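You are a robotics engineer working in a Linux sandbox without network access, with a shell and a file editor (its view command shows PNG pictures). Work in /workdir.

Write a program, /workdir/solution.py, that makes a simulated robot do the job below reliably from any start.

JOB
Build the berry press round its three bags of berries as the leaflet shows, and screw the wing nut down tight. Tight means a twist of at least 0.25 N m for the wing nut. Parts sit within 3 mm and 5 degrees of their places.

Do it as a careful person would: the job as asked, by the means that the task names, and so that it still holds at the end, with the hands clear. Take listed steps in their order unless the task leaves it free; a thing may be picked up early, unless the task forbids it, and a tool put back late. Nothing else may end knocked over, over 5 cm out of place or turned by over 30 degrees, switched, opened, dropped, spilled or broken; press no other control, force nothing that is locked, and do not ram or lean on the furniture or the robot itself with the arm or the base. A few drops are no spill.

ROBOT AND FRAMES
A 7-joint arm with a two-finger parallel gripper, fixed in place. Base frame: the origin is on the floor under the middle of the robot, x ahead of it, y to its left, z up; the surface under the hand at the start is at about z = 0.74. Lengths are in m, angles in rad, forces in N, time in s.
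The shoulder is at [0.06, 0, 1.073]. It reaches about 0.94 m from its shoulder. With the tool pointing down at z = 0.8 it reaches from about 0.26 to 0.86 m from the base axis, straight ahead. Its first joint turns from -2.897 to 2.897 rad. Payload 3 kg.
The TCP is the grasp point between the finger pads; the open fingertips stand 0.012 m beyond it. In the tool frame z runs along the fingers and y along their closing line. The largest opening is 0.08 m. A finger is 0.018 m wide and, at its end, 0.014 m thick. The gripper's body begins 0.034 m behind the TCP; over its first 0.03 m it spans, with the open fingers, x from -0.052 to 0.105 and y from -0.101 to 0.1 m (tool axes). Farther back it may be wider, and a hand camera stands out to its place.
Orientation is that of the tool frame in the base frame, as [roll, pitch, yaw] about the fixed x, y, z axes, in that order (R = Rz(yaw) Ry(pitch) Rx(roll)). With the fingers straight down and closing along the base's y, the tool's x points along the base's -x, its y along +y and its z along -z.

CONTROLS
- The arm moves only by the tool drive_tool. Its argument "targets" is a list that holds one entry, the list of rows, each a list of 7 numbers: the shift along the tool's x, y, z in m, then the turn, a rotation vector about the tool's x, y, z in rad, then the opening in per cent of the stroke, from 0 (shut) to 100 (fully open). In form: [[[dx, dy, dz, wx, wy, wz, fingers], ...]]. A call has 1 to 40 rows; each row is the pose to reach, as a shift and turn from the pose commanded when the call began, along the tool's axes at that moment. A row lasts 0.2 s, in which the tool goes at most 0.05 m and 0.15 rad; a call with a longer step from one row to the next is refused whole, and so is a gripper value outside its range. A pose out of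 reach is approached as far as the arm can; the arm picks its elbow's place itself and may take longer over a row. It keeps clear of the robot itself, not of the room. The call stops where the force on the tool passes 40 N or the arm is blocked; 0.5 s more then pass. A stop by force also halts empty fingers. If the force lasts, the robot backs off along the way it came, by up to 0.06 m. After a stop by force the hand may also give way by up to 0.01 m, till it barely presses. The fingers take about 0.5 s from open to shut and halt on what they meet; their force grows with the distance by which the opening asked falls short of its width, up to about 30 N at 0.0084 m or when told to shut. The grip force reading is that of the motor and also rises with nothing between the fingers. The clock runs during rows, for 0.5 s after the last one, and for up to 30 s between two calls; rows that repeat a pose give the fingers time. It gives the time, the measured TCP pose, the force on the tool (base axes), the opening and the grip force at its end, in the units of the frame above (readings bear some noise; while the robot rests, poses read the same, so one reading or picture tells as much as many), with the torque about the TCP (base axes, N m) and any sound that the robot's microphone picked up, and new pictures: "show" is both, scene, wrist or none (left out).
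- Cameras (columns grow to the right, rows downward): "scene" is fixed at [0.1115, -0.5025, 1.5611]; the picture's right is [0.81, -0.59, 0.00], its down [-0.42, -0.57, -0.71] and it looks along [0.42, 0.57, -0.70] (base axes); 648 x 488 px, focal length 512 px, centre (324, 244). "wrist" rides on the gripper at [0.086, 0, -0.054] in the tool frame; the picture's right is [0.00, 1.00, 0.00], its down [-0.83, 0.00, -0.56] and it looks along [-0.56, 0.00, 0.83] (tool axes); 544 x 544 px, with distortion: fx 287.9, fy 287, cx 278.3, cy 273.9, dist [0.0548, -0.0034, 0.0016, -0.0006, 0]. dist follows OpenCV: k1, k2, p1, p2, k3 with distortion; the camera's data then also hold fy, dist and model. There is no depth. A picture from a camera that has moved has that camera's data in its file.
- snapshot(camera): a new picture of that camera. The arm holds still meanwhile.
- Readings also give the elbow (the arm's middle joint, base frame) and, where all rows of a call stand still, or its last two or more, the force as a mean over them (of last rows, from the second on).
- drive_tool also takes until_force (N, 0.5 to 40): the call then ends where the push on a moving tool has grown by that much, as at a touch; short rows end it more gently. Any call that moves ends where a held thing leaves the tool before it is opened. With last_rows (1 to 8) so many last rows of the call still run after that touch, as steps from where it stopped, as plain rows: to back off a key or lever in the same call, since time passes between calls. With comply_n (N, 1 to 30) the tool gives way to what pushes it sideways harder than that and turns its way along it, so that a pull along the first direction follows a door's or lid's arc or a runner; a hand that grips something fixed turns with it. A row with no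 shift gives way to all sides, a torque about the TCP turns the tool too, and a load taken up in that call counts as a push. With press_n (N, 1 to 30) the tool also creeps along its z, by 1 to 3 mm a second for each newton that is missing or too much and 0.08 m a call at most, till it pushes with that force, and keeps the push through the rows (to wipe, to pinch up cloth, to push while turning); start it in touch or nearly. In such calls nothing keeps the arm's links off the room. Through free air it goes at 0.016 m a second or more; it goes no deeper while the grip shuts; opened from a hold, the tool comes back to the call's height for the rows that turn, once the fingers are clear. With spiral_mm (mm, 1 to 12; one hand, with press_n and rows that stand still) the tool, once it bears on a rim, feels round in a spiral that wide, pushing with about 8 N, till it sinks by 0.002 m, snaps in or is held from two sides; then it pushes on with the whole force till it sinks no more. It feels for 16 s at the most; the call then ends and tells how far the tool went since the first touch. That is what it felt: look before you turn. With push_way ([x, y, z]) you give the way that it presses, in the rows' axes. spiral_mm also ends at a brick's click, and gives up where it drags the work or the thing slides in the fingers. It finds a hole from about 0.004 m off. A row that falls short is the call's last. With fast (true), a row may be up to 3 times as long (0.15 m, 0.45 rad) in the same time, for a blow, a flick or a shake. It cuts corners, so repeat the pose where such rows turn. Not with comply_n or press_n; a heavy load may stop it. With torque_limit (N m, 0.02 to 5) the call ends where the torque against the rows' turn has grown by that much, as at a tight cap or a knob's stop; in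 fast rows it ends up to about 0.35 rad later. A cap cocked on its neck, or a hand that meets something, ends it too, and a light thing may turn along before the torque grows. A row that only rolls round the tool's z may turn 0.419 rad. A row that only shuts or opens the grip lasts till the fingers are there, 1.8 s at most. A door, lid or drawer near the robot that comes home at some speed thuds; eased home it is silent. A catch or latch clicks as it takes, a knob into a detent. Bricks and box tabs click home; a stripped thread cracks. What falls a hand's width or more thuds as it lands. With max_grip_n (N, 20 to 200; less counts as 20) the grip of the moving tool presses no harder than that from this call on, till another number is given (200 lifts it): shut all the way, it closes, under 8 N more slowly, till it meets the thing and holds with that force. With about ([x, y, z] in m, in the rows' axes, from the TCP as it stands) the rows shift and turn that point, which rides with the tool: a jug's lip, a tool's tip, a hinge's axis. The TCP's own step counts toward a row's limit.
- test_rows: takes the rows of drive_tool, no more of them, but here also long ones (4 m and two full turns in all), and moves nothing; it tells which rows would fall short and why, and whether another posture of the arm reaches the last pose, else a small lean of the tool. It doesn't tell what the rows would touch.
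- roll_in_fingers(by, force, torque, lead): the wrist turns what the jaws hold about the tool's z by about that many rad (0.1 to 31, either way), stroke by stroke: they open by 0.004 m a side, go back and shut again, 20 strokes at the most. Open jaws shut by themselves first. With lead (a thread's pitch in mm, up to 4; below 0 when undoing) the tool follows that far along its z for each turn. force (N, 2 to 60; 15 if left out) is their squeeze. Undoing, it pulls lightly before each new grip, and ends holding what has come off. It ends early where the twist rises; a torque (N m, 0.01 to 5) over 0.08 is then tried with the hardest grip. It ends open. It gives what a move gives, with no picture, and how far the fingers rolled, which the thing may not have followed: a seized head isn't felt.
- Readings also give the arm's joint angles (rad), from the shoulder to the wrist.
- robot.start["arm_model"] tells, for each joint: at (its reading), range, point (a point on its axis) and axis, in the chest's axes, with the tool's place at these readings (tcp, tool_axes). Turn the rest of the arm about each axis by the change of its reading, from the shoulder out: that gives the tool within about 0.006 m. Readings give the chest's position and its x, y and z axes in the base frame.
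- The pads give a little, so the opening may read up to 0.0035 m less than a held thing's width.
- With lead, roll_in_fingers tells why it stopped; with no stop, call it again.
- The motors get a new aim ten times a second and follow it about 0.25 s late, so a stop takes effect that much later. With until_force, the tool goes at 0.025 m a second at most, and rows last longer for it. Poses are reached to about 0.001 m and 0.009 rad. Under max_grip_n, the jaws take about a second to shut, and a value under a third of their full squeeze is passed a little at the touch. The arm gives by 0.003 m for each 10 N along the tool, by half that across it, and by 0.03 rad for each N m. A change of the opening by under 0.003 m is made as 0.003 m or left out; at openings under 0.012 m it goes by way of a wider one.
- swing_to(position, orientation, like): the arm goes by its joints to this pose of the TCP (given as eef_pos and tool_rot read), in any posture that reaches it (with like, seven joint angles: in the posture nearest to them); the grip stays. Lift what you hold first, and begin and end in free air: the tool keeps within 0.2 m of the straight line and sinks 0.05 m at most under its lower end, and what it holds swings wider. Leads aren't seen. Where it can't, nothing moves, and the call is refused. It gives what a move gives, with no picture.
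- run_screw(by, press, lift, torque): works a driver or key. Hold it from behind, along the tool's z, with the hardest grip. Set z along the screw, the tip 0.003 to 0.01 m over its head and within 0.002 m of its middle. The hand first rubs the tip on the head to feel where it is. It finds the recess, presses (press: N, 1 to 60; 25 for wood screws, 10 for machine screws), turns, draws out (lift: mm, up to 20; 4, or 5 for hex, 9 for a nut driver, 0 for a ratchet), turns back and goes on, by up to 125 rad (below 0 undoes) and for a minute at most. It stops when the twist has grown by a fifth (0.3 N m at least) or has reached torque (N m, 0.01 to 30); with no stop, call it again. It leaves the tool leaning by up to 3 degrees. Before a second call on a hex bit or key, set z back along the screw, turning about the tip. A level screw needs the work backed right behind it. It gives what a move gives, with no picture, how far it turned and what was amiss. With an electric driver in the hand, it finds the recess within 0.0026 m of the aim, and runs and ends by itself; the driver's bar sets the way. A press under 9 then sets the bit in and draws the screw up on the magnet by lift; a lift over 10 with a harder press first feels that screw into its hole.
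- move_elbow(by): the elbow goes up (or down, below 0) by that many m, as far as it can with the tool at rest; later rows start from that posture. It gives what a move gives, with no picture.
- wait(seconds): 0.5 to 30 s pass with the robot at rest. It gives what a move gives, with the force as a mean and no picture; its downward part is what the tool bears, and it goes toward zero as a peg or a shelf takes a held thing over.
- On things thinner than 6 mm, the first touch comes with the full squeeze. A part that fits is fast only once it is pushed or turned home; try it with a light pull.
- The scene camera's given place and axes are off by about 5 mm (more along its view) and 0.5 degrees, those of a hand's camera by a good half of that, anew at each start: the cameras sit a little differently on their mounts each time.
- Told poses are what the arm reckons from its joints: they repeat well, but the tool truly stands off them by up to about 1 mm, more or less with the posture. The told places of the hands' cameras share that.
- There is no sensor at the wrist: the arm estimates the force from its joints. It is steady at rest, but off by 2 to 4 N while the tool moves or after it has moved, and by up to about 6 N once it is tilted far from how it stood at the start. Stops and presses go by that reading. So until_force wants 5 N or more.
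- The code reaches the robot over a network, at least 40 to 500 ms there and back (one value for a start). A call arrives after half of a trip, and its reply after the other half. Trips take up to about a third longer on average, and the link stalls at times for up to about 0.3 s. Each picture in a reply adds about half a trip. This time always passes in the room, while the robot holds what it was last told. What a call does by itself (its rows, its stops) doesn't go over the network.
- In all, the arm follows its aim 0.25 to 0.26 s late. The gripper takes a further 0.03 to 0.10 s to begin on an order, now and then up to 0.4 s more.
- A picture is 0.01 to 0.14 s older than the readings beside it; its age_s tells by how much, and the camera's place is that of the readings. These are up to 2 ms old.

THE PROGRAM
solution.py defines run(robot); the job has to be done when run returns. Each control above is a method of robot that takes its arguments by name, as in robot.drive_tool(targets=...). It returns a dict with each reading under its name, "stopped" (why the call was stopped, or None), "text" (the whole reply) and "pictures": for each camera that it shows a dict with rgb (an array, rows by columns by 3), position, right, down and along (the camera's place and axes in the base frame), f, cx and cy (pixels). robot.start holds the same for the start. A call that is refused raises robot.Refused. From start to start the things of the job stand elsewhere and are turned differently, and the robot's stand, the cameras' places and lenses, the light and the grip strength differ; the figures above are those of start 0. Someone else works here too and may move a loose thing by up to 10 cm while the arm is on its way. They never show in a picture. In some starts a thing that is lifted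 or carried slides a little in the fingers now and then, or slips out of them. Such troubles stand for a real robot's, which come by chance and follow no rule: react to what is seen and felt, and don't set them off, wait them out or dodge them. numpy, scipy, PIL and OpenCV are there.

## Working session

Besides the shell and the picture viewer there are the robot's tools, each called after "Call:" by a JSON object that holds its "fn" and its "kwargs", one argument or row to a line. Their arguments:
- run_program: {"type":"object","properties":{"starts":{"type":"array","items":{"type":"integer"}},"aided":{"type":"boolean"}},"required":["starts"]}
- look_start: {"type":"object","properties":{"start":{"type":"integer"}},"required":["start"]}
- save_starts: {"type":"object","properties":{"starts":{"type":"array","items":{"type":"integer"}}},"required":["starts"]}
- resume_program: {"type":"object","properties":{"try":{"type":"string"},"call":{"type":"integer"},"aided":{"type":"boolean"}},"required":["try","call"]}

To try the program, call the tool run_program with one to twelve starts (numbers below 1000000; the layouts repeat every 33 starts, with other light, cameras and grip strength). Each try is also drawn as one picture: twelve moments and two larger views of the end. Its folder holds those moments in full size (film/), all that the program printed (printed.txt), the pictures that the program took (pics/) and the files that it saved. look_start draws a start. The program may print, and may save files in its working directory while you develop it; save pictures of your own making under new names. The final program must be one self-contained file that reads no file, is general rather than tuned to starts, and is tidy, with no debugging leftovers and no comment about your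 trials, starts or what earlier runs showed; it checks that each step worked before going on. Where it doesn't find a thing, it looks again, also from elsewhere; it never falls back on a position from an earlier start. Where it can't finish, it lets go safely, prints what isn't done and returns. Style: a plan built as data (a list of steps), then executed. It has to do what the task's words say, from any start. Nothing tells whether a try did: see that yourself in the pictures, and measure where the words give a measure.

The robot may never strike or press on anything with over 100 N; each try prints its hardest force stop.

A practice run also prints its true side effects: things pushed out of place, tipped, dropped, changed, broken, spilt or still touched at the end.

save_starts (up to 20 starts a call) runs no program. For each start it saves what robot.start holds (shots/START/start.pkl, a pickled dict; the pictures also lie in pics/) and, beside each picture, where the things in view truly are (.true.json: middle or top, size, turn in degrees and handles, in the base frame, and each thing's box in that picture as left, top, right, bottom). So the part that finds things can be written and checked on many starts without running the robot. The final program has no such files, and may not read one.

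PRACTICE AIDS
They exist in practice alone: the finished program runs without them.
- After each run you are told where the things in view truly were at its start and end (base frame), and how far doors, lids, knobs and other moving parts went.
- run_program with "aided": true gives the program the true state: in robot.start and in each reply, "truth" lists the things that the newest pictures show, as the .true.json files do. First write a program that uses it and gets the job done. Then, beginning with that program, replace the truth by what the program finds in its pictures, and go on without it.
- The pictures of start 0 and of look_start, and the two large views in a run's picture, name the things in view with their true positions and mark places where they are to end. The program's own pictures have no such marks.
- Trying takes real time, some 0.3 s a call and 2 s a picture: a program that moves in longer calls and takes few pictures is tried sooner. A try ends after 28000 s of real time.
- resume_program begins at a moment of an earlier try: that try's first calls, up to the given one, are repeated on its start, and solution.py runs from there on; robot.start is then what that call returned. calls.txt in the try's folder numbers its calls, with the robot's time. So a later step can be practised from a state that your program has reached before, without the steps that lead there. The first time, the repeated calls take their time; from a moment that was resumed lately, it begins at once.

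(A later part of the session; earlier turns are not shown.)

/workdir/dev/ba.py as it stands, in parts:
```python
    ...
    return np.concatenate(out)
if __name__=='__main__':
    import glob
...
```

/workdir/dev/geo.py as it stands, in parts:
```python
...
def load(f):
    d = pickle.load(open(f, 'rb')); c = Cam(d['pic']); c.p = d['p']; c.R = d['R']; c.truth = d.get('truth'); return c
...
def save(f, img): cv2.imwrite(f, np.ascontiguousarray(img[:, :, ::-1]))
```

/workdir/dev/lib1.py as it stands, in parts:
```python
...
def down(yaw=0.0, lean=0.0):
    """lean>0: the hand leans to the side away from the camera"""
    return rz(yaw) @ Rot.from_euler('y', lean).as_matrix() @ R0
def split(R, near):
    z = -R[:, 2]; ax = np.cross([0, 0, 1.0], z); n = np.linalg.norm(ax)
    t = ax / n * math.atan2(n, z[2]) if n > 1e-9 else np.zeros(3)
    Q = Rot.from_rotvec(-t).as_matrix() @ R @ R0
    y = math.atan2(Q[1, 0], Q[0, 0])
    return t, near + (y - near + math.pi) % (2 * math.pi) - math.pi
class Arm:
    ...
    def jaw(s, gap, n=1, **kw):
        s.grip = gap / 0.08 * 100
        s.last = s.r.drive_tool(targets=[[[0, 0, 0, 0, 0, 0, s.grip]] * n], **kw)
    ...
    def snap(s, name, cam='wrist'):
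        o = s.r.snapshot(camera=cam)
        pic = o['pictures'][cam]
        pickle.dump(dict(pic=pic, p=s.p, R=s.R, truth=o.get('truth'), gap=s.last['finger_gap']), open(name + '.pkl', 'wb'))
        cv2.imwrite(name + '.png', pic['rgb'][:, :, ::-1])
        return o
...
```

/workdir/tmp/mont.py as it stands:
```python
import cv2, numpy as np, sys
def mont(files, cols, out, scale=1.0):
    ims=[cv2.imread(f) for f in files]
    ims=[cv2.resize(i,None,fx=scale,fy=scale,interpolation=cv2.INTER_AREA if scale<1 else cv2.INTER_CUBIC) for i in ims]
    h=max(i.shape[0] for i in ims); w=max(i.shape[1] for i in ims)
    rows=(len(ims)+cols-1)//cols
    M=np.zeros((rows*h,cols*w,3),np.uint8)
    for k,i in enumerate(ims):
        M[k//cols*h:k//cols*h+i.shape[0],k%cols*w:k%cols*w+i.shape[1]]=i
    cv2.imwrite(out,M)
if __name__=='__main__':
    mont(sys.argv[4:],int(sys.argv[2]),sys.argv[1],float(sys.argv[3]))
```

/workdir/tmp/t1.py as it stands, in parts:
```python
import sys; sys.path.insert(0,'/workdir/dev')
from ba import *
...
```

Call:
{"fn": "resume_program", "kwargs": {
  "try": "014_start0",
  "call": 385,
  "aided": true
}}

```text
start 0: the program ran to its end; ended at 595 s after 78 calls; force stops 0; side effects: none; picture: runs/015_start0/film.png
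truly, at the start (base frame, m): berry press pan middle [0.601, 0.091, 0.837], turned -85.0 degrees; muslin berry bag middle [0.737, 0.487, 0.783], turned -95.0 degrees; muslin berry bag middle [0.729, 0.397, 0.783], turned -95.0 degrees; muslin berry bag middle [0.722, 0.307, 0.783], turned -95.0 degrees; press stave middle [0.558, 0.511, 0.801], turned -95.0 degrees; press stave middle [0.554, 0.461, 0.801], turned -95.0 degrees; press stave middle [0.55, 0.411, 0.801], turned -95.0 degrees; press stave middle [0.546, 0.361, 0.801], turned -95.0 degrees; press stave middle [0.542, 0.312, 0.801], turned -95.0 degrees; press stave middle [0.643, 0.504, 0.801], turned -95.0 degrees; press stave middle [0.639, 0.454, 0.801], turned -95.0 degrees; press stave middle [0.635, 0.404, 0.801], turned -95.0 degrees; press stave middle [0.631, 0.355, 0.801], turned -95.0 degrees; press stave middle [0.627, 0.305, 0.801], turned -95.0 degrees; basket hoop middle [0.694, -0.197, 0.754], turned -91.0 degrees; pressing board middle [0.534, -0.179, 0.758], turned -91.0 degrees
truly, at the end (base frame, m): berry press pan middle [0.601, 0.09, 0.837], turned -85.0 degrees; muslin berry bag middle [0.603, 0.062, 0.815], turned -28.0 degrees; press stave middle [0.669, 0.138, 0.833], turned -139.0 degrees; press stave middle [0.632, 0.158, 0.834], turned -103.0 degrees; press stave middle [0.547, 0.086, 0.833], turned 4.0 degrees; press stave middle [0.556, 0.128, 0.834], turned -32.0 degrees; press stave middle [0.589, 0.156, 0.833], turned -67.0 degrees; press stave middle [0.563, 0.046, 0.833], turned -139.0 degrees; press stave middle [0.6, 0.024, 0.833], turned -103.0 degrees; press stave middle [0.643, 0.027, 0.833], turned -67.0 degrees; press stave middle [0.676, 0.055, 0.833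], turned 149.0 degrees; press stave middle [0.686, 0.098, 0.833], turned -175.0 degrees; basket hoop middle [0.618, 0.091, 0.884], turned -92.0 degrees; pressing board middle [0.617, 0.092, 0.868], turned -85.0 degrees; pressing block middle [0.616, 0.092, 0.897], turned -90.0 degrees; thrust washer middle [0.616, 0.091, 0.915], turned -90.0 degrees
3.142, -0.002, -0.491] 583.1
clock: 583.1
eef_pos: [0.6167, 0.0913, 0.9414]
tool_rot: [-3.142, -0.002, -0.491]
wrist_force: [0.0, -0.5, -1.9]
wrist_torque: [-0.13, -0.01, 0.22]
finger_gap: 0.0304
grip_force: 30.4
joint angles: [0.363, 0.22, -0.204, 2.149, 0.061, 0.777, -2.531]
elbow: [0.2038, 0.0371, 1.3642]
joints allow a turn about the tool's z of: [5.236, -1.222]
chest position: [-0.0002, -0.0001, 1.073]
chest axes: [[1.0, 0.0, 0.0], [0.0, 1.0, 0.0], [0.0, 0.0, 1.0]]
stopped in row 4: the torque grew by the amount asked; the commanded pose is now the measured one
[('berry press pan', [0.601, 0.09, 0.837], -85.0), ('pressing board', [0.617, 0.092, 0.868], -85.0), ('thrust washer', [0.616, 0.091, 0.915], -90.0)]
more [0.6168, 0.0913, 0.9414] F [0.2, -0.1, -2.0] T [0.1, -0.05, 0.5] gap 0.0304 29.8  []
[3.142, -0.002, -0.511]
more [0.6167, 0.0913, 0.9414] F [1.4, 1.0, -1.9] T [-0.26, 0.15, 0.37] gap 0.0308 29.9  []
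[-3.141, -0.002, -0.543]
more [0.6167, 0.0914, 0.9414] F [2.4, 1.2, -3.6] T [-0.25, 0.35, 0.38] gap 0.0311 30.0  []
[-3.141, -0.002, -0.579]
more [0.6166, 0.0915, 0.9414] F [-0.1, -0.1, -2.2] T [0.04, -0.16, 0.25] gap 0.0311 29.9  []
[3.142, -0.002, -0.607]
more [0.6165, 0.0915, 0.9415] F [0.0, 0.4, -1.6] T [-0.16, -0.09, 0.28] gap 0.0315 29.9  []
[3.142, -0.002, -0.634]
more [0.6164, 0.0916, 0.9415] F [0.5, 0.9, -1.0] T [-0.11, 0.06, 0.25] gap 0.0315 30.3  []
[-3.141, -0.001, -0.667]
more [0.6163, 0.0917, 0.9415] F [0.8, -0.8, -1.0] T [0.02, 0.06, 0.23] gap 0.0318 30.0  []
[-3.141, -0.002, -0.698]
more [0.6166, 0.0915, 0.9415] F [0.9, -0.5, 0.3] T [-0.21, 0.31, 0.02] gap 0.0318 30.1  []
[3.141, -0.001, -0.728]
more [0.6165, 0.0916, 0.9415] F [1.6, -0.3, -0.3] T [-0.1, 0.3, 0.22] gap 0.0318 29.6  []
[-3.141, -0.002, -0.757]
more [0.6164, 0.0916, 0.9416] F [0.1, 0.7, 1.1] T [-0.28, 0.12, 0.02] gap 0.0318 29.8  []
[-3.141, -0.002, -0.794]
more [0.6164, 0.0917, 0.9416] F [0.4, 1.6, -1.5] T [-0.32, 0.07, 0.06] gap 0.0318 30.3  []
[-3.141, -0.001, -0.82]
more [0.6166, 0.0915, 0.9416] F [2.0, 0.8, -1.6] T [-0.22, 0.35, 0.07] gap 0.0318 30.1  []
[3.142, -0.002, -0.851]
[('berry press pan', [0.601, 0.09, 0.837], -85.0), ('pressing board', [0.617, 0.092, 0.868], -85.0), ('thrust washer', [0.616, 0.091, 0.915], -90.0)]
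open [0.6167, 0.0913, 0.9416] F [1.8, 0.5, -2.4] T [-0.16, 0.11, -0.11] gap 0.0448 0.0  []
[('berry press pan', [0.601, 0.09, 0.837], -85.0), ('pressing board', [0.617, 0.092, 0.868], -85.0), ('thrust washer', [0.616, 0.091, 0.915], -90.0)]
```

```bash
cd /workdir && r=runs/015_start0; grep -A1 '^turn' $r/printed.txt | cut -c1-150 | head -24; python tmp/mont.py tmp/m1.png 3 0.8 $r/t0.png $r/t1.png $r/t2.png
```

```text
turn 0 [0.6164, 0.0915, 0.9496] F [-2.2, 0.5, 3.5] T [0.02, 0.14, 0.03] gap 0.0304 30.8  []
[-3.14, 0.003, -3.058] 487.9
turn 1 [0.6164, 0.0915, 0.949] F [-3.7, -2.4, 7.1] T [-0.01, 0.16, -0.05] gap 0.0304 29.7  []
[-3.142, -0.002, -3.065] 497.8
turn 2 [0.6161, 0.0916, 0.9481] F [-4.8, -1.4, 3.7] T [0.0, 0.1, 0.03] gap 0.0304 30.3  []
[-3.14, 0.003, -3.062] 508.0
turn 3 [0.6163, 0.0916, 0.9465] F [-3.0, 0.2, 3.2] T [-0.02, 0.11, -0.02] gap 0.0304 29.8  []
[3.141, 0.0, -3.061] 517.9
turn 4 [0.617, 0.0919, 0.9457] F [1.3, 4.3, 4.9] T [-0.48, 0.09, -0.12] gap 0.0304 30.2  []
[-3.141, 0.0, -3.061] 527.2
turn 5 [0.617, 0.0916, 0.9452] F [-3.9, 0.7, 5.1] T [-0.41, -0.1, 0.01] gap 0.0304 29.8  []
[-3.141, 0.007, -3.059] 537.5
turn 6 [0.6163, 0.0914, 0.9438] F [-6.9, -4.4, 4.1] T [-0.12, -0.2, 0.02] gap 0.0304 29.9  []
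[3.14, 0.002, -3.056] 546.8
turn 7 [0.6166, 0.0915, 0.9436] F [-3.9, 3.1, 4.4] T [-0.43, -0.05, -0.03] gap 0.0304 29.5  []
[3.141, 0.002, -3.063] 556.1
turn 8 [0.6165, 0.0916, 0.943] F [-1.1, -1.8, 3.1] T [-0.58, -0.07, -0.1] gap 0.0304 29.9  []
[-3.142, 0.004, -3.058] 565.5
turn 9 [0.6168, 0.0917, 0.9422] F [0.4, 0.0, 4.6] T [-0.37, 0.35, -0.11] gap 0.0304 30.1  []
[-3.138, 0.002, -3.063] 575.3
turn 10 [0.6167, 0.0913, 0.9414] F [0.0, -0.5, -1.9] T [-0.13, -0.01, 0.22] gap 0.0304 30.4 stopped in row 4: the torque grew by the amount asked; the
[-3.142, -0.002, -0.491] 583.1
```

View /workdir/tmp/m1.png

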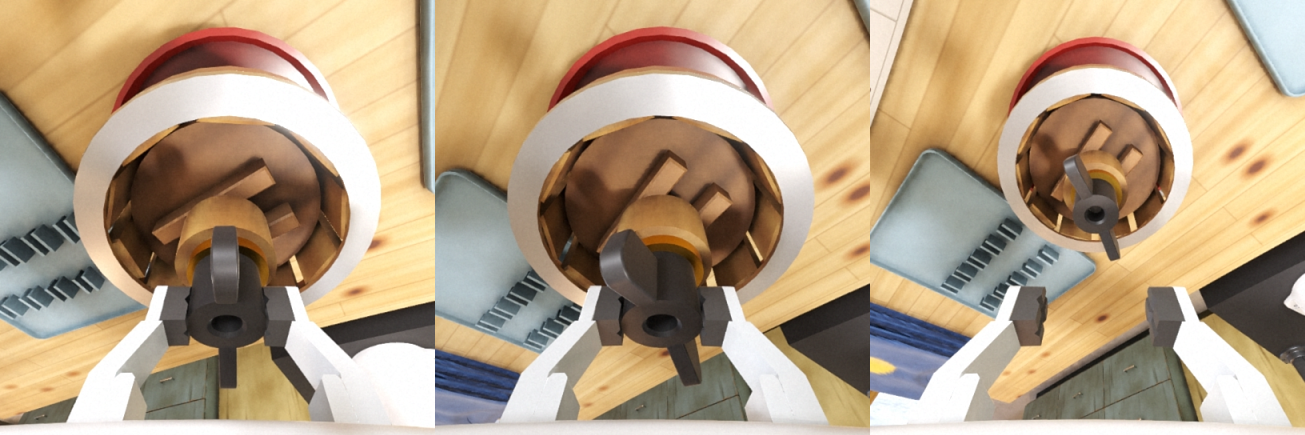

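```bash
cd /workdir && tail -22 runs/015_start0/calls.txt | head -8; cat > dev/e12.py <<'E'
def run(robot):
    a = Arm(robot); a.grip=0
    def tr(o,k): print([ (t['name'],t.get('centre'),t.get('yaw')) for t in o['truth'] if any(w in t['name'] for w in k)])
    def turn(w,n=1,**kw):
        a.last=robot.drive_tool(targets=[[[0,0,0,0,0,w*(j+1),a.grip] for j in range(n)]],**kw)
        l=a.last; print('%.3f T %.2f gap %.4f z %.4f'%(l['tool_rot'][2],l['wrist_torque'][2],l['finger_gap'],l['eef_pos'][2]),(l['stopped'] or '')[:40], [k for k in l['text'].split('\n') if 'sound' in k or 'hear' in k])
    a.jaw(0.04); turn(0); a.jaw(0); turn(0)
    print('undo'); 
    for k in range(6): turn(-0.015)
    a.snap('u0')
    a.jaw(0.04); turn(0); a.jaw(0); turn(0)
    print('tighten')
    turn(0.1,12,torque_limit=0.55); a.snap('u1'); a.jaw(0.04); turn(0); a.jaw(0); turn(0)
    turn(0.1,12,torque_limit=0.55); a.snap('u2'); a.jaw(0.04); turn(0); a.jaw(0); turn(0)
    turn(0.05,12,torque_limit=0.55); o=a.snap('u3'); tr(o,['pan','board'])
    for k in range(10):
        turn(0.02)
    o=a.snap('u4'); tr(o,['pan','board'])
E
cat dev/lib1.py dev/e12.py > solution.py
```

```text
442 577.5 s drive_tool
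443 579.7 s drive_tool
444 580.8 s drive_tool
445 581.8 s drive_tool
446 583.1 s drive_tool
447 583.2 s snapshot
448 584.0 s drive_tool
449 584.8 s drive_tool
```

Call:
{"fn": "resume_program", "kwargs": {
  "try": "015_start0",
  "call": 446,
  "aided": true
}}

```text
start 0: the program ran to its end; ended at 616 s after 40 calls; force stops 0; side effects: berry nut is still touched; picture: runs/016_start0/film.png
truly, at the start (base frame, m): berry press pan middle [0.601, 0.091, 0.837], turned -85.0 degrees; muslin berry bag middle [0.737, 0.487, 0.783], turned -95.0 degrees; muslin berry bag middle [0.729, 0.397, 0.783], turned -95.0 degrees; muslin berry bag middle [0.722, 0.307, 0.783], turned -95.0 degrees; press stave middle [0.558, 0.511, 0.801], turned -95.0 degrees; press stave middle [0.554, 0.461, 0.801], turned -95.0 degrees; press stave middle [0.55, 0.411, 0.801], turned -95.0 degrees; press stave middle [0.546, 0.361, 0.801], turned -95.0 degrees; press stave middle [0.542, 0.312, 0.801], turned -95.0 degrees; press stave middle [0.643, 0.504, 0.801], turned -95.0 degrees; press stave middle [0.639, 0.454, 0.801], turned -95.0 degrees; press stave middle [0.635, 0.404, 0.801], turned -95.0 degrees; press stave middle [0.631, 0.355, 0.801], turned -95.0 degrees; press stave middle [0.627, 0.305, 0.801], turned -95.0 degrees; basket hoop middle [0.694, -0.197, 0.754], turned -91.0 degrees; pressing board middle [0.534, -0.179, 0.758], turned -91.0 degrees
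truly, at the end (base frame, m): berry press pan middle [0.601, 0.091, 0.837], turned -87.0 degrees; muslin berry bag middle [0.602, 0.063, 0.815], turned -30.0 degrees; press stave middle [0.67, 0.136, 0.833], turned -141.0 degrees; press stave middle [0.634, 0.158, 0.834], turned -105.0 degrees; press stave middle [0.546, 0.089, 0.833], turned 2.0 degrees; press stave middle [0.558, 0.13, 0.833], turned -34.0 degrees; press stave middle [0.591, 0.157, 0.833], turned -69.0 degrees; press stave middle [0.562, 0.048, 0.833], turned -141.0 degrees; press stave middle [0.598, 0.025, 0.833], turned -105.0 degrees; press stave middle [0.641, 0.027, 0.833], turned -69.0 degrees; press stave middle [0.674, 0.053, 0.833], turned 147.0 degrees; press stave middle [0.686, 0.095, 0.833], turned -177.0 degrees; basket hoop middle [0.617, 0.091, 0.884], turned -94.0 degrees; pressing board middle [0.617, 0.092, 0.868], turned -87.0 degrees; pressing block middle [0.616, 0.092, 0.897], turned -93.0 degrees; thrust washer middle [0.616, 0.091, 0.915], turned -93.0 degrees
-0.499 T -0.07 gap 0.0406 z 0.9414  []
-0.496 T -0.02 gap 0.0304 z 0.9414  []
undo
-0.484 T 0.10 gap 0.0304 z 0.9413  []
-0.471 T -0.33 gap 0.0304 z 0.9413  []
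-0.465 T -0.35 gap 0.0304 z 0.9413  []
-0.450 T -0.68 gap 0.0304 z 0.9413  []
-0.436 T -0.44 gap 0.0304 z 0.9413  []
-0.424 T -0.47 gap 0.0304 z 0.9413  []
-0.405 T -0.03 gap 0.0406 z 0.9413  []
-0.410 T -0.10 gap 0.0308 z 0.9413  []
tighten
-0.550 T 0.10 gap 0.0311 z 0.9414 stopped in row 3: the torque grew by the []
-0.550 T -0.03 gap 0.0399 z 0.9414  []
-0.546 T 0.14 gap 0.0311 z 0.9414  []
-1.351 T 0.02 gap 0.0311 z 0.9418 stopped in row 10: the torque grew by th []
-1.354 T -0.11 gap 0.0403 z 0.9418  []
-1.351 T 0.01 gap 0.0311 z 0.9418  []
-1.438 T 0.01 gap 0.0315 z 0.9419 stopped in row 3: the torque grew by the []
[('berry press pan', [0.601, 0.09, 0.837], -85.0), ('pressing board', [0.617, 0.092, 0.868], -85.0)]
-1.440 T 0.49 gap 0.0315 z 0.9419  []
-1.449 T 0.90 gap 0.0318 z 0.9419  []
-1.461 T 1.02 gap 0.0318 z 0.9419  []
-1.482 T 1.26 gap 0.0318 z 0.9419  []
-1.497 T 1.33 gap 0.0318 z 0.9419  []
-1.513 T 1.28 gap 0.0318 z 0.9419  []
-1.532 T 1.28 gap 0.0318 z 0.9419  []
-1.552 T 1.53 gap 0.0318 z 0.9419  []
-1.576 T 1.19 gap 0.0318 z 0.9419  []
-1.600 T 1.14 gap 0.0318 z 0.9419  []
[('berry press pan', [0.601, 0.091, 0.837], -87.0), ('pressing board', [0.617, 0.092, 0.868], -87.0)]
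```

```bash
cd /workdir && cat > tmp/s1.py <<'E'
import json,glob,pickle,numpy as np
from collections import defaultdict
Z=defaultdict(set)
for s in range(33):
    for f in glob.glob(f'shots/{s}/pics/*.true.json'):
        d=json.load(open(f))
        for t in (d if isinstance(d,list) else d.get('things',d.get('truth'))):
            c=t.get('centre') or t.get('middle')
            Z[t['name']].add((c[2] if c else None,tuple(t.get('size',()))))
    st=pickle.load(open(f'shots/{s}/start.pkl','rb'))
    Z['chest'].add(tuple(np.round(st['chest position'],2))); Z['z0'].add(round(st['eef_pos'][2],2))
for k,v in Z.items(): print(k,sorted(v))
print(st.keys()); print(st['arm_model'])
E
python tmp/s1.py; python tmp/mont.py tmp/m1.png 4 0.62 runs/010_start{3,6,13,14,15,19,24,29}/over.png runs/010_start{3,14,19,29}/parts.png runs/010_start{6,13,15,24}/tray0.png
```

```text
berry press pan [(0.837, (0.208, 0.235, 0.194))]
muslin berry bag [(0.783, (0.048, 0.047, 0.078))]
press stave [(0.801, (0.01, 0.034, 0.115))]
basket hoop [(0.754, (0.166, 0.166, 0.021))]
pressing board [(0.758, (0.123, 0.123, 0.028))]
chest [(np.float64(-0.0), np.float64(-0.0), np.float64(1.07))]
z0 [1.01, 1.02, 1.03, 1.04, 1.05, 1.06, 1.07, 1.08, 1.09, 1.1, 1.11, 1.12]
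dict_keys(['stopped', 'text', 'clock', 'eef_pos', 'tool_rot', 'wrist_force', 'wrist_torque', 'finger_gap', 'grip_force', 'joint angles', 'elbow', 'chest position', 'chest axes', 'pictures', 'arm_model'])
{'at': [1.30062, -0.33737, 0.0185, 2.39861, 0.00716, 1.08088, 1.31476], 'range': [[-2.86234, 2.86234], [-1.72788, 1.72788], [-2.86234, 2.86234], [0.10472, 3.03687], [-2.86234, 2.86234], [-0.57596, 3.12414], [-3.64774, 2.07694]], 'point': [[0.06, 0.0, 0.0], [0.06, 0.0, 0.0], [0.0321, -0.1008, 0.2982], [0.0514, -0.0254, 0.3255], [0.1464, 0.34, 0.2174], [0.1464, 0.34, 0.2174], [0.1687, 0.4251, 0.1103]], 'axis': [[0.0, 0.0, 1.0], [-0.9637, 0.267, 0.0], [-0.0884, -0.319, 0.9436], [-0.9682, 0.25, -0.0061], [0.2234, 0.8534, -0.471], [-0.9674, 0.2533, 0.0002], [-0.0003, -0.0005, -1.0]], 'slides': [False, False, False, False, False, False, False], 'tcp': [0.1687, 0.4251, 0.0103], 'tool_axes': [[-1.0, 0.0001, 0.0003], [0.0001, 1.0, -0.0005], [-0.0003, -0.0005, -1.0]]}
```

View /workdir/tmp/m1.png

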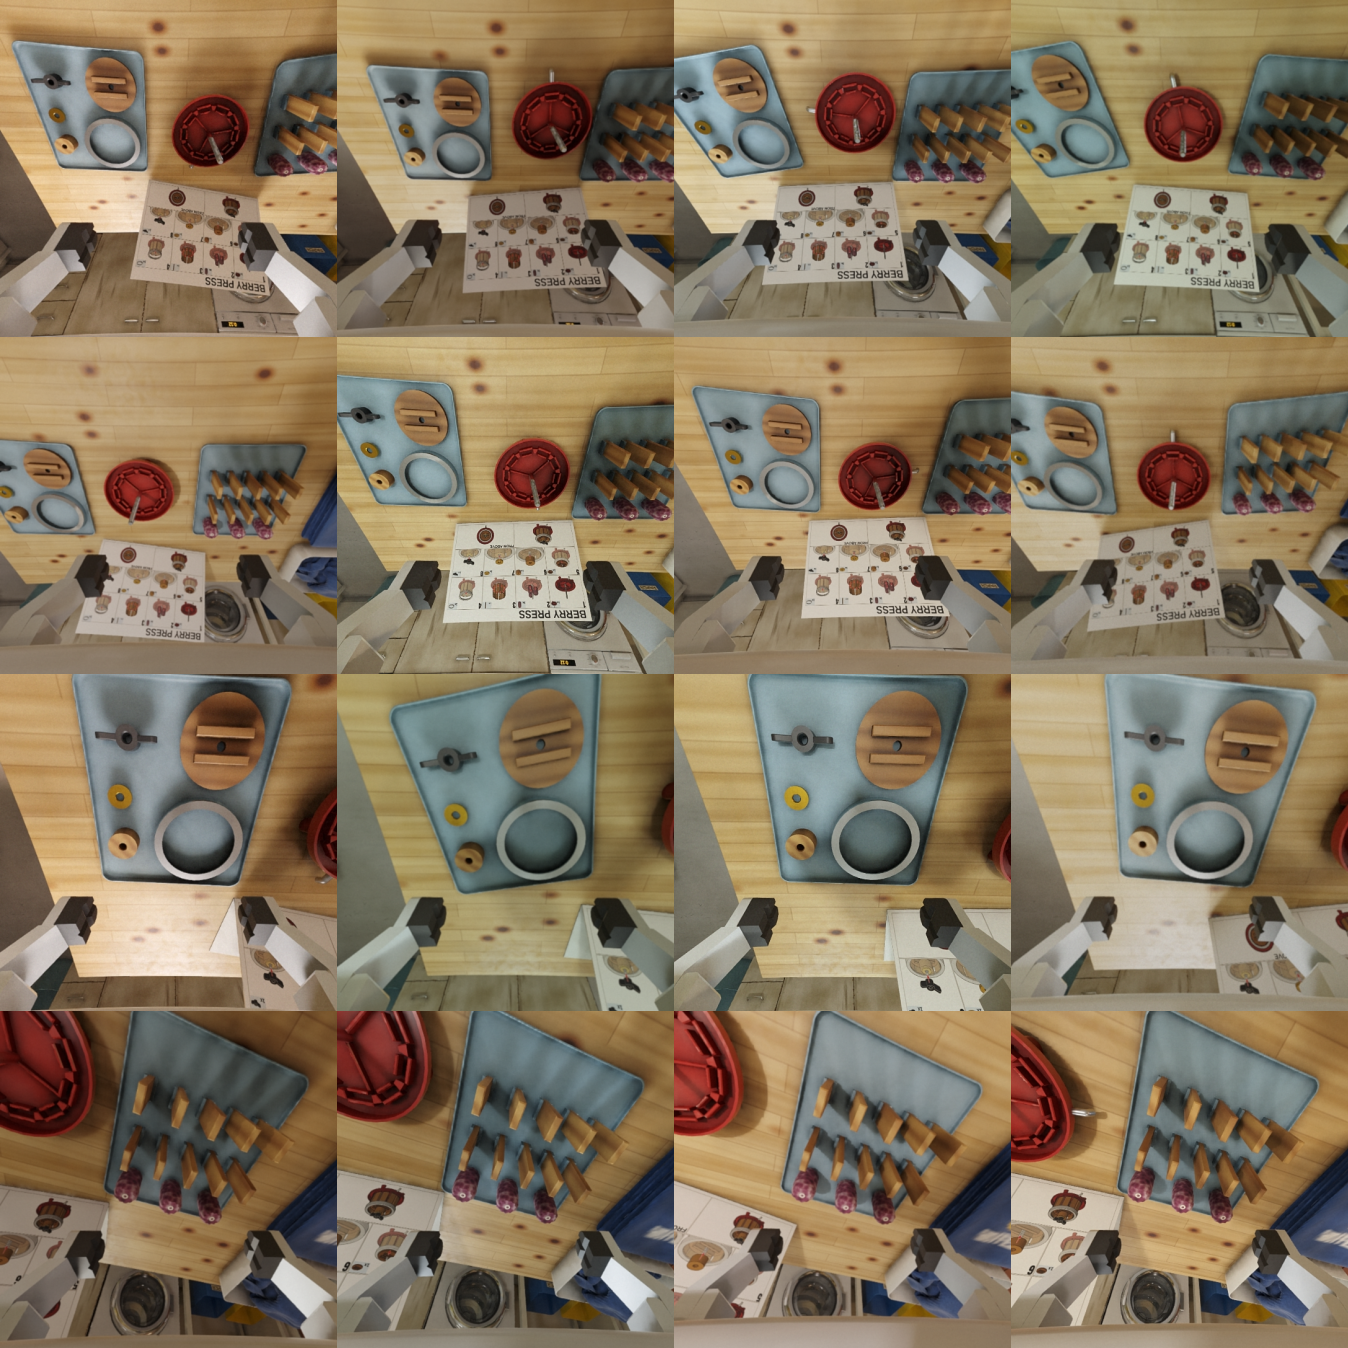

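```bash
cd /workdir && cat > dev/p1_geo.py <<'E'
"""Builds the berry press round its three bags and screws the wing nut down.

Everything is found with the wrist camera by matching edge models of the parts.
Poses are 4 x 4 matrices in the base frame; a part's origin is the middle of its underside.
"""
import itertools
import math

import cv2
import numpy as np
from scipy.spatial.transform import Rotation

MM = 0.001
DEG = math.pi / 180
UP = np.array([0.0, 0.0, 1.0])


# ---------------------------------------------------------------- poses

def spin(vector):
    return Rotation.from_rotvec(vector).as_matrix()


def frame(place=(0, 0, 0), axes=np.eye(3)):
    pose = np.eye(4)
    pose[:3, :3], pose[:3, 3] = axes, place
    return pose


def upright(x=0.0, y=0.0, z=0.0, yaw=0.0):
    return frame((x, y, z), spin(UP * yaw))


def step_of(six):
    """Poses for shifts and rotation vectors, one or many."""
    six = np.asarray(six, float)
    pose = np.tile(np.eye(4), six.shape[:-1] + (1, 1))
    pose[..., :3, :3], pose[..., :3, 3] = spin(six[..., 3:]), six[..., :3]
    return pose


def inverse(pose):
    return frame(-pose[:3, :3].T @ pose[:3, 3], pose[:3, :3].T)


def carry(pose, points):
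    return points @ np.swapaxes(pose[..., :3, :3], -1, -2) + (pose[:, None, :3, 3] if pose.ndim == 3 else pose[:3, 3])


def shifted(pose, by):
    return frame(pose[:3, 3] + by, pose[:3, :3])


def at_height(pose, z):
    return shifted(pose, UP * (z - pose[2, 3]))


def yaw_of(pose):
    return math.atan2(pose[1, 0], pose[0, 0])


def heading(angle):
    return np.array([math.cos(angle), math.sin(angle), 0.0])


def wrapped(angle, period=2 * math.pi):
    return (angle + period / 2) % period - period / 2


def apart(one, other):
    return float(np.linalg.norm(one[:2, 3] - other[:2, 3]))


def hand_at(place, yaw=0.0, lean=0.0):
    """Fingers down, the camera on the side opposite to yaw, the hand leaning towards yaw."""
    return frame(place, spin(UP * yaw) @ spin([0, lean + math.pi, 0]))


def grid(*axes):
    return np.stack(np.meshgrid(*axes, indexing="ij"), -1).reshape(-1, len(axes))


def span(half, step):
    return np.arange(-round(half / step), round(half / step) + 1) * step


E
cat > dev/p2_shapes.py <<'E'
# ---------------------------------------------------------------- solids and their edges (sizes in mm)

def line(start, end, spacing=2.5):
    """Points along an edge, each with the edge's direction."""
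    start, end = np.array(start, float), np.array(end, float)
    length = np.linalg.norm(end - start)
    count = max(2, round(length / spacing))
    points = start + ((np.arange(count) + 1.0) / (count + 1))[:, None] * (end - start)
    return np.hstack([points * MM, np.tile((end - start) / length, (count, 1))])


def circle(radius, z, count=None):
    angle = np.linspace(0, 2 * math.pi, count or max(20, round(2.2 * radius)), endpoint=False)
    cos, sin = np.cos(angle), np.sin(angle)
    return np.column_stack([radius * MM * cos, radius * MM * sin, z * MM + 0 * cos, -sin, cos, 0 * cos])


def outline(corners, z, spacing=2.5):
    return np.vstack([line((*a, z), (*b, z), spacing) for a, b in zip(corners, corners[1:] + corners[:1])])


def turned(edges, angles):
    return np.vstack([np.hstack([edges[:, :3] @ spin(UP * a).T, edges[:, 3:] @ spin(UP * a).T]) for a in angles])


class Box:
    def __init__(self, x, y, z, yaw=0.0):
        self.sides = np.array([x, y, z], float)
        self.low, self.high = self.sides.T * MM
        self.axes = spin(UP * yaw)

    def face(self, level=1):
        (x0, x1), (y0, y1), z = self.sides
        return outline([(x0, y0), (x1, y0), (x1, y1), (x0, y1)], z[level])

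    def edges(self):
        x, y, z = self.sides
        posts = [line((a, b, z[0]), (a, b, z[1]), 4) for a in x for b in y]
        return np.vstack([self.face(0), self.face(1), *posts])

    def distance(self, points):
        out = np.maximum(self.low - points @ self.axes, points @ self.axes - self.high)
        return np.linalg.norm(np.maximum(out, 0), axis=-1) + np.minimum(out.max(-1), 0)

    def hides(self, eye, points, skin):
        eye, way = eye @ self.axes, (points - eye) @ self.axes + 1e-12
        a, b = (self.low + skin - eye) / way, (self.high - skin - eye) / way
        return np.maximum(np.minimum(a, b).max(1), 0) < np.minimum(np.maximum(a, b).min(1), 1)


class Tube:
    def __init__(self, inner, outer, z):
        self.inner, self.outer, self.low, self.high = inner * MM, outer * MM, z[0] * MM, z[1] * MM

    def distance(self, points):
        radius = np.hypot(points[..., 0], points[..., 1])
        out = np.stack([np.maximum(radius - self.outer, self.inner - radius if self.inner else -1),
                        np.maximum(self.low - points[..., 2], points[..., 2] - self.high)], -1)
        return np.linalg.norm(np.maximum(out, 0), axis=-1) + np.minimum(out.max(-1), 0)

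    def hides(self, eye, points, skin):
        way = points - eye + 1e-12
        a, b = (self.low + skin - eye[2]) / way[:, 2], (self.high - skin - eye[2]) / way[:, 2]
        first, last = np.maximum(np.minimum(a, b), 0), np.minimum(np.maximum(a, b), 1)
        nearest = np.clip(-(way[:, :2] @ eye[:2]) / (way[:, :2] ** 2).sum(1), first, last)
        radii = [np.linalg.norm(eye[:2] + t[:, None] * way[:, :2], axis=1) for t in (first, last, nearest)]
        return (first < last) & (radii[2] < self.outer - skin) & (np.maximum(*radii[:2]) > self.inner + skin)

    def flanks(self, eye):
        """The two straight edges of the outline as seen from the eye."""
        reach = math.hypot(*eye[:2])
        if reach < 1.05 * self.outer:
            return np.zeros((0, 6))
        side = math.acos(self.outer / reach)
        post = line((self.outer / MM, 0, self.low / MM), (self.outer / MM, 0, self.high / MM))
        return turned(post, math.atan2(eye[1], eye[0]) + np.array([side, -side]))


E
cat > dev/p3_view.py <<'E'
# ---------------------------------------------------------------- pictures

def sample(image, uv):
    uv = np.clip(uv, -9, 9999).astype(np.float32)
    flat = uv.reshape(-1, 2)
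    flat = np.vstack([flat, np.zeros((-len(flat) % 512, 2), np.float32)]).reshape(-1, 512, 2)
    out = cv2.remap(image, flat, None, cv2.INTER_LINEAR).reshape(flat.shape[0] * 512, -1)[:uv.size // 2]
    return out.reshape(uv.shape[:-1] + image.shape[2:])


def edge_field(tone, blur):
    """Per pixel, the doubled angle of the colour gradient, scaled to at most 1 by its strength."""
    tone = cv2.GaussianBlur(tone, (0, 0), blur)
    gx, gy = (cv2.Sobel(tone, cv2.CV_32F, *order, scale=blur / 8) for order in ((1, 0), (0, 1)))
    xx, yy, xy = (gx * gx).sum(2), (gy * gy).sum(2), (gx * gy).sum(2)
    return np.dstack([xx - yy, 2 * xy]) / (xx + yy + 0.035 ** 2)[..., None]


def doubled(way):
    """What edge_field shows across an edge that runs this way."""
    x, y = way[..., 0], way[..., 1]
    return np.stack([y * y - x * x, -2 * x * y], -1) / (x * x + y * y + 1e-18)[..., None]


class View:
    """One wrist picture, with the pose of the hand that took it."""

    def __init__(self, picture, hand, mount, gap):
        self.rgb, self.hand, self.mount = picture["rgb"], hand, mount
        self.focal = np.array([picture["f"], picture.get("fy", picture["f"])], float)
        self.centre = np.array([picture["cx"], picture["cy"]], float)
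        self.dist = picture.get("dist", [0.0] * 5)
        self.tone = np.log(self.rgb.astype(np.float32) + 20)
        self.free = np.zeros(self.rgb.shape[:2], np.float32)
        self.free[4:-4, 4:-4] = 1
        half = gap / 2 / MM
        pad = grid((-9.5, 9.5), (half, half + 14.5), (-6, 12.5))
        link = np.vstack([grid((-10, 10), (half + 1, half + 15), (-3,)), grid((-11, 11), (half + 3, half + 29), (-28, -38))])
        body = grid((-10, 19), (-90, 0, 90), (-34, -45))
        for part, side in itertools.product((pad, link, body), (1, -1)):
            corners = self.project(carry(hand, part * [MM, side * MM, MM]))
            cv2.fillConvexPoly(self.free, cv2.convexHull(np.clip(corners, -2000, 2000).astype(np.int32)), 0)
        self.sharp, self.soft = (edge_field(self.tone, blur) * self.free[..., None] for blur in (0.9, 2.2))

    @property
    def eye(self):
        return (self.hand @ self.mount)[:3, 3]

    def project(self, points, mount=None):
        camera = self.hand @ (self.mount if mount is None else mount)
        local = (points - camera[:3, 3]) @ camera[:3, :3]
        depth = np.maximum(local[..., 2], 1e-3)
        x, y = np.clip(local[..., 0] / depth, -2, 2), np.clip(local[..., 1] / depth, -2, 2)
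        k1, k2, p1, p2, k3 = self.dist
        r = x * x + y * y
        gain = 1 + r * (k1 + r * (k2 + r * k3))
        return np.stack([x * gain + 2 * p1 * x * y + p2 * (r + 2 * x * x),
                         y * gain + 2 * p2 * x * y + p1 * (r + 2 * y * y)], -1) * self.focal + self.centre

    def shows(self, points, things):
        """Which points are in the picture and not behind the hand or one of the things."""
        seen = sample(self.free, self.project(points)) > 0.9
        for shape, pose in things:
            back = inverse(pose)
            eye, local = carry(back, self.eye), carry(back, points)
            for solid in shape.solids:
                seen &= ~solid.hides(eye, local, 0.3 * MM)
        return seen

    def edges(self, shape, pose, others):
        """The shape's visible edge points, and the share of them that nothing else covers."""
        edges = shape.edges_from(carry(inverse(pose), self.eye))
        points = carry(pose, edges[:, :3])
        seen = self.shows(points, [(shape, pose), *others])
        return edges[seen]

    def trace(self, edges, poses):
        uv = self.project(carry(poses, edges[:, :3]))
        return uv, self.project(carry(poses, edges[:, :3] + 1e-4 * edges[:, 3:])) - uv

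    def scores(self, edges, poses, field):
        uv, way = self.trace(edges, poses)
        return (sample(field, uv) * doubled(way)).sum(-1).sum(-1) / max(len(edges), 1)

    def snap(self, edges, pose, reach):
        """Moves each edge point across its edge to the nearest strong step in colour."""
        uv, way = self.trace(edges, pose)
        way /= np.linalg.norm(way, axis=1)[:, None] + 1e-12
        normal = way[:, ::-1] * [1, -1]
        offsets = span(reach + 1.5, 0.5)
        across = uv[:, None] + offsets[None, :, None] * normal[:, None]
        profile = sum(sample(self.tone, across + k * way[:, None]) for k in (-1.2, 0, 1.2)) / 3
        slope = np.linalg.norm(profile[:, 4:] + profile[:, 3:-1] - profile[:, 1:-3] - profile[:, :-4], axis=2) / 3
        offsets = offsets[3:-3]
        before, here, after = slope[:, :-2], slope[:, 1:-1], slope[:, 2:]
        merit = np.where((here > before) & (here >= after), np.sqrt(here) * np.exp(-0.5 * (offsets / reach) ** 2), 0)
        pick = np.arange(len(uv)), merit.argmax(1)
        bend = np.minimum(before[pick] - 2 * here[pick] + after[pick], -1e-9)
        offset = offsets[pick[1]] + 0.25 * np.clip((before[pick] - after[pick]) / bend, -2, 2)
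        weight = np.clip((here[pick] - 0.02) / 0.06, 0, 1) * (merit[pick] > 0)
        return uv + offset[:, None] * normal, normal, weight


def descend(misfit, weight, start, sigma, slack):
    """Robust least squares with a prior: the parameters are near 0, by sigma."""
    values = start.copy()
    for _ in range(3):
        error = misfit(values)
        slopes = np.column_stack([(misfit(values + 1e-5 * unit) - error) / 1e-5 for unit in np.eye(len(values))])
        for _ in range(4):
            trust = weight / (1 + (error / slack) ** 2)
            change = -np.linalg.solve(slopes.T @ (slopes * trust[:, None]) + np.diag(sigma ** -2.0),
                                      slopes.T @ (error * trust) + values * sigma ** -2.0)
            values, error = values + change, error + slopes @ change
        if np.abs(change).max() < 1e-3:
            break
    return values


def refine(view, shape, pose, others, sigma, pivot=None, start=None, reaches=(3.0, 2.0, 1.5)):
    """Fits the shape to the picture; it may move by about sigma along and round the pivot's axes."""
    pivot = frame(pose[:3, 3]) if pivot is None else pivot
    local = inverse(pivot) @ pose
    values = np.zeros(6) if start is None else start
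    for reach in reaches:
        edges = view.edges(shape, pivot @ step_of(values) @ local, others)
        if len(edges) < 12:
            return pose, 0.0
        found, normal, weight = view.snap(edges, pivot @ step_of(values) @ local, reach)
        values = descend(lambda six: ((view.project(carry(pivot @ step_of(six) @ local, edges[:, :3])) - found) * normal).sum(1),
                         weight, values, np.array(sigma), reach / 3)
    pose = pivot @ step_of(values) @ local
    return pose, float(view.scores(edges, pose, view.sharp))


E
cat > dev/tools.py <<'E'
import pickle, glob, sys, os
def load_parts(*names):
    g={}
    for n in names: exec(compile(open(f'/workdir/dev/{n}.py').read(),n,'exec'),g)
    return g
E
cat > tmp/c1.py <<'E'
import sys,pickle; sys.path.insert(0,'/workdir/dev')
for n in ('p1_geo','p2_shapes','p3_view'): exec(open(f'/workdir/dev/{n}.py').read())
np.set_printoptions(precision=2,suppress=True,linewidth=170)
class Shape:
    def __init__(s,solids,edges,round_=None): s.solids=solids; s.e=np.vstack(edges); s.r=round_
    def edges_from(s,eye): return s.e if s.r is None else np.vstack([s.e,s.r.flanks(eye)])
def told(d):
    p=d['pic']; M=np.array([p['right'],p['down'],p['along']],float).T; u,_,v=np.linalg.svd(M)
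    return inverse(frame(d['p'],d['R']))@frame(p['position'],u@v)
def view(f,mount=None):
    d=pickle.load(open(f,'rb')); v=View(d['pic'],frame(d['p'],d['R']),told(d) if mount is None else mount,d['gap']); v.truth=d.get('truth'); return v
TEN=np.arange(10)*36*DEG
sock=np.vstack([line((r,-w,51),(r,w,51),5) for r,w in ((60.45,11.5),(64.15,11.5),(75.2,15),(79.55,15))]+[line((65,w,51),(75,w,51)) for w in(-17.45,17.45)])
PAN=Shape([Tube(99.6,103.75,(30,56)),Tube(0,6,(36,190))],[circle(103.75,56),circle(99.6,56,110),circle(4.2,194),turned(sock,TEN)])
def calibrate(views,pose,mount):
    x=np.zeros(10); sig=np.array([4*MM]*3+[.01]*3+[.02,.02,2*MM,.1])
    def un(x): return mount@step_of(x[:6]), pose@upright(*x[6:])
    for reach in (5,4,3,2,1.5,1.5):
        m,p=un(x); S=[]
        for v in views:
            v.mount=m; e=v.edges(PAN,p,[]); S.append((v,e,*v.snap(e,p,reach)))
        def mis(x):
            m,p=un(x); return np.concatenate([((v.project(carry(p,e[:,:3]),m)-f)*n).sum(1) for v,e,f,n,w in S])
        x=descend(mis,np.concatenate([s[4] for s in S]),x,sig,reach/3)
    m,p=un(x)
    for v in views: v.mount=m
    return m,p,x
def draw(v,e,pose,img=None,s=2,col=(0,255,0)):
    if img is None: img=cv2.resize(v.rgb[:,:,::-1],None,fx=s,fy=s,interpolation=cv2.INTER_CUBIC)
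    for u in v.project(carry(pose,e[:,:3])): cv2.circle(img,(int(round((u[0]+.5)*s-.5)),int(round((u[1]+.5)*s-.5))),0,col,-1)
    return img
if __name__=='__main__':
    import time
    vs=[view(f'/workdir/runs/006_start0/cal{i}.pkl') for i in range(9)]
    t=time.time(); m,p,x=calibrate(vs,upright(.6171,.0914,.74,3.2258),vs[0].mount); print(x*1000,p[:3,3],yaw_of(p),time.time()-t); np.save('/workdir/tmp/mount0.npy',m); print(m)
    for v in vs:
        q,s=refine(v,PAN,p,[],(.01,.01,1e-5,1e-5,1e-5,.1)); print((q[:3,3]-p[:3,3])*1000,round((yaw_of(q)-yaw_of(p))/DEG,2),round(s,2))
    v=view('/workdir/runs/011_start0/rel0.pkl',m); img=draw(v,v.edges(PAN,p,[]),p); f=cv2.resize(v.free,None,fx=2,fy=2); img[f<.5]//=2; cv2.imwrite('/workdir/tmp/m1.png',img)
E
python tmp/c1.py
```

```text
Traceback (most recent call last):
  File "/workdir/tmp/c1.py", line 34, in <module>
    vs=[view(f'/workdir/runs/006_start0/cal{i}.pkl') for i in range(9)]
        ~~~~^^^^^^^^^^^^^^^^^^^^^^^^^^^^^^^^^^^^^^^^
  File "/workdir/tmp/c1.py", line 11, in view
    d=pickle.load(open(f,'rb')); v=View(d['pic'],frame(d['p'],d['R']),told(d) if mount is None else mount,d['gap']); v.truth=d.get('truth'); return v
                                                                                                          ~^^^^^^^
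KeyError: 'gap'
```

View /workdir/tmp/m1.png

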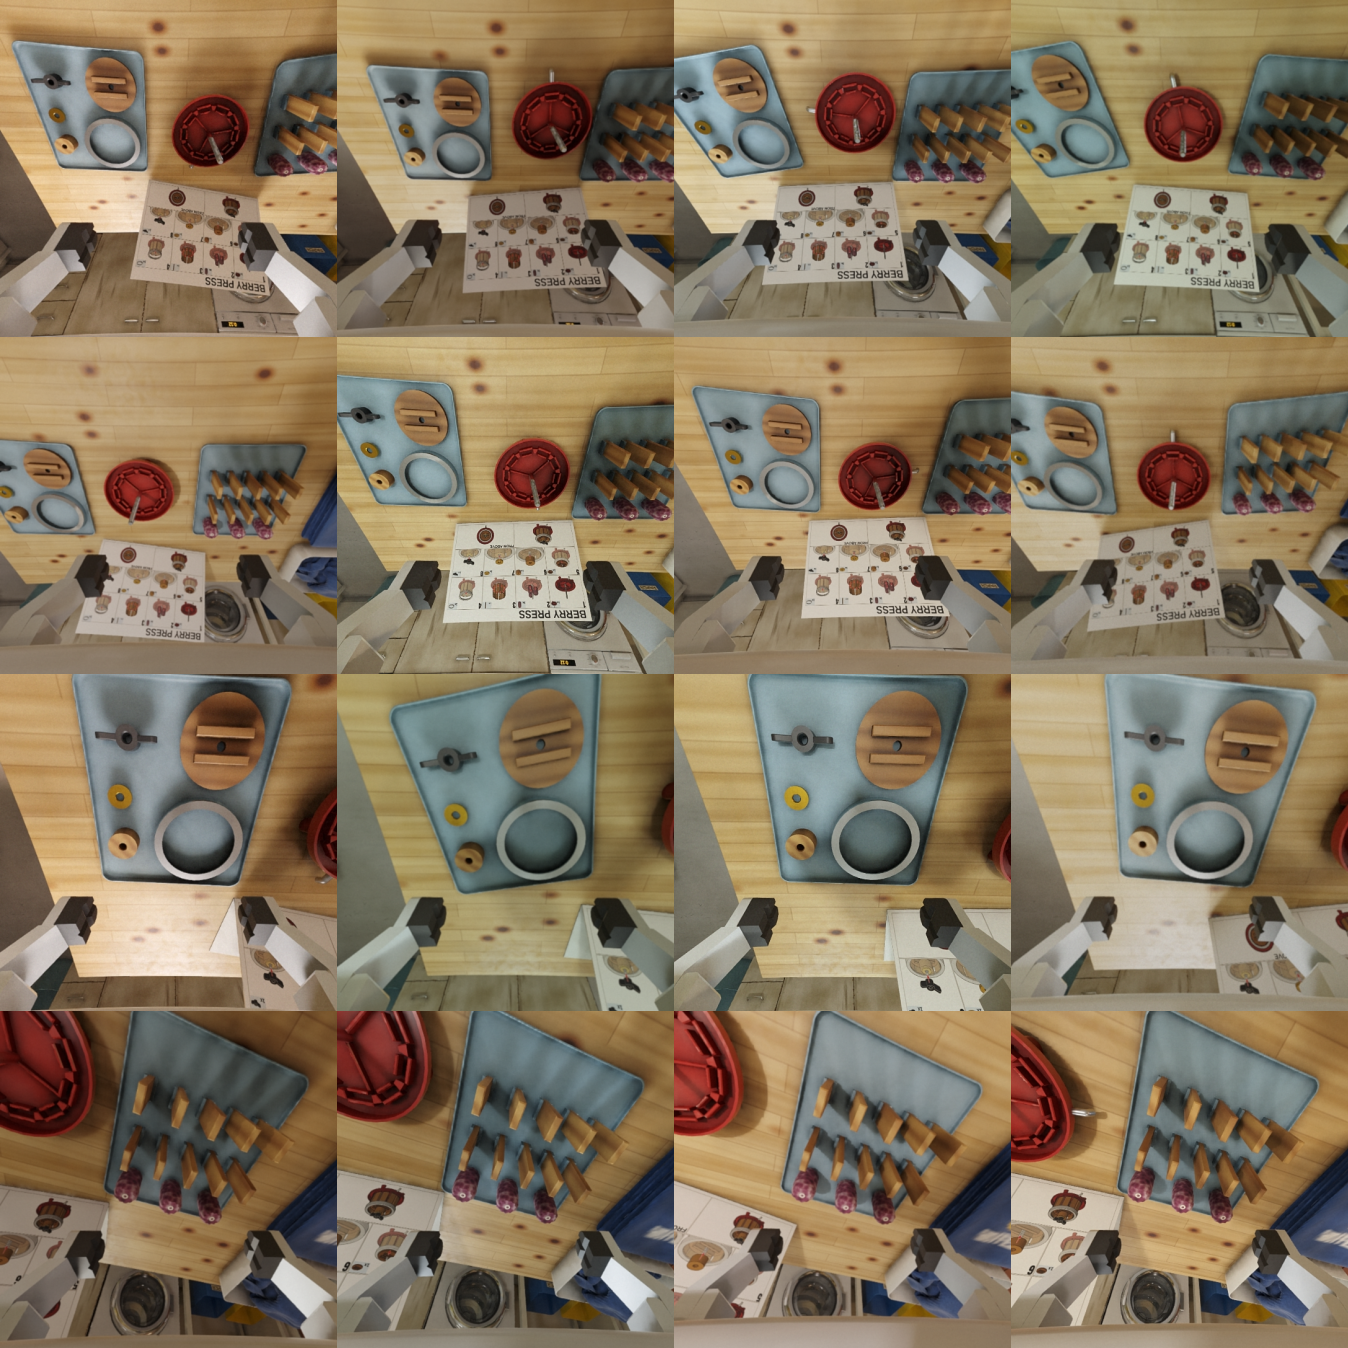

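```bash
cd /workdir && sed -i "s/d\['gap'\])/d.get('gap',0.08))/" tmp/c1.py && python tmp/c1.py
```

```text
[-1.95 -0.68 -0.98 -1.25 -4.18 -0.79  0.04 -0.02 -0.16  0.37] [0.62 0.09 0.74] -3.0570130283093477 0.1481475830078125
[[-0.   -0.83 -0.56  0.09]
 [ 1.    0.   -0.01 -0.  ]
 [ 0.   -0.56  0.83 -0.05]
 [ 0.    0.    0.    1.  ]]
[-0.06  0.08 -0.  ] -0.03 0.95
[ 0.35 -0.28 -0.  ] 0.14 0.89
[-0.01 -0.03 -0.  ] -0.0 0.95
[-0.05  0.04 -0.  ] 0.05 0.93
[-0.12  0.29 -0.  ] -0.06 0.89
[ 0.13  0.08 -0.  ] 0.01 0.88
[-0.15 -0.1   0.  ] -0.0 0.93
[-0.02 -0.18  0.  ] -0.06 0.93
[ 0.01 -0.06  0.  ] 0.07 0.91
```

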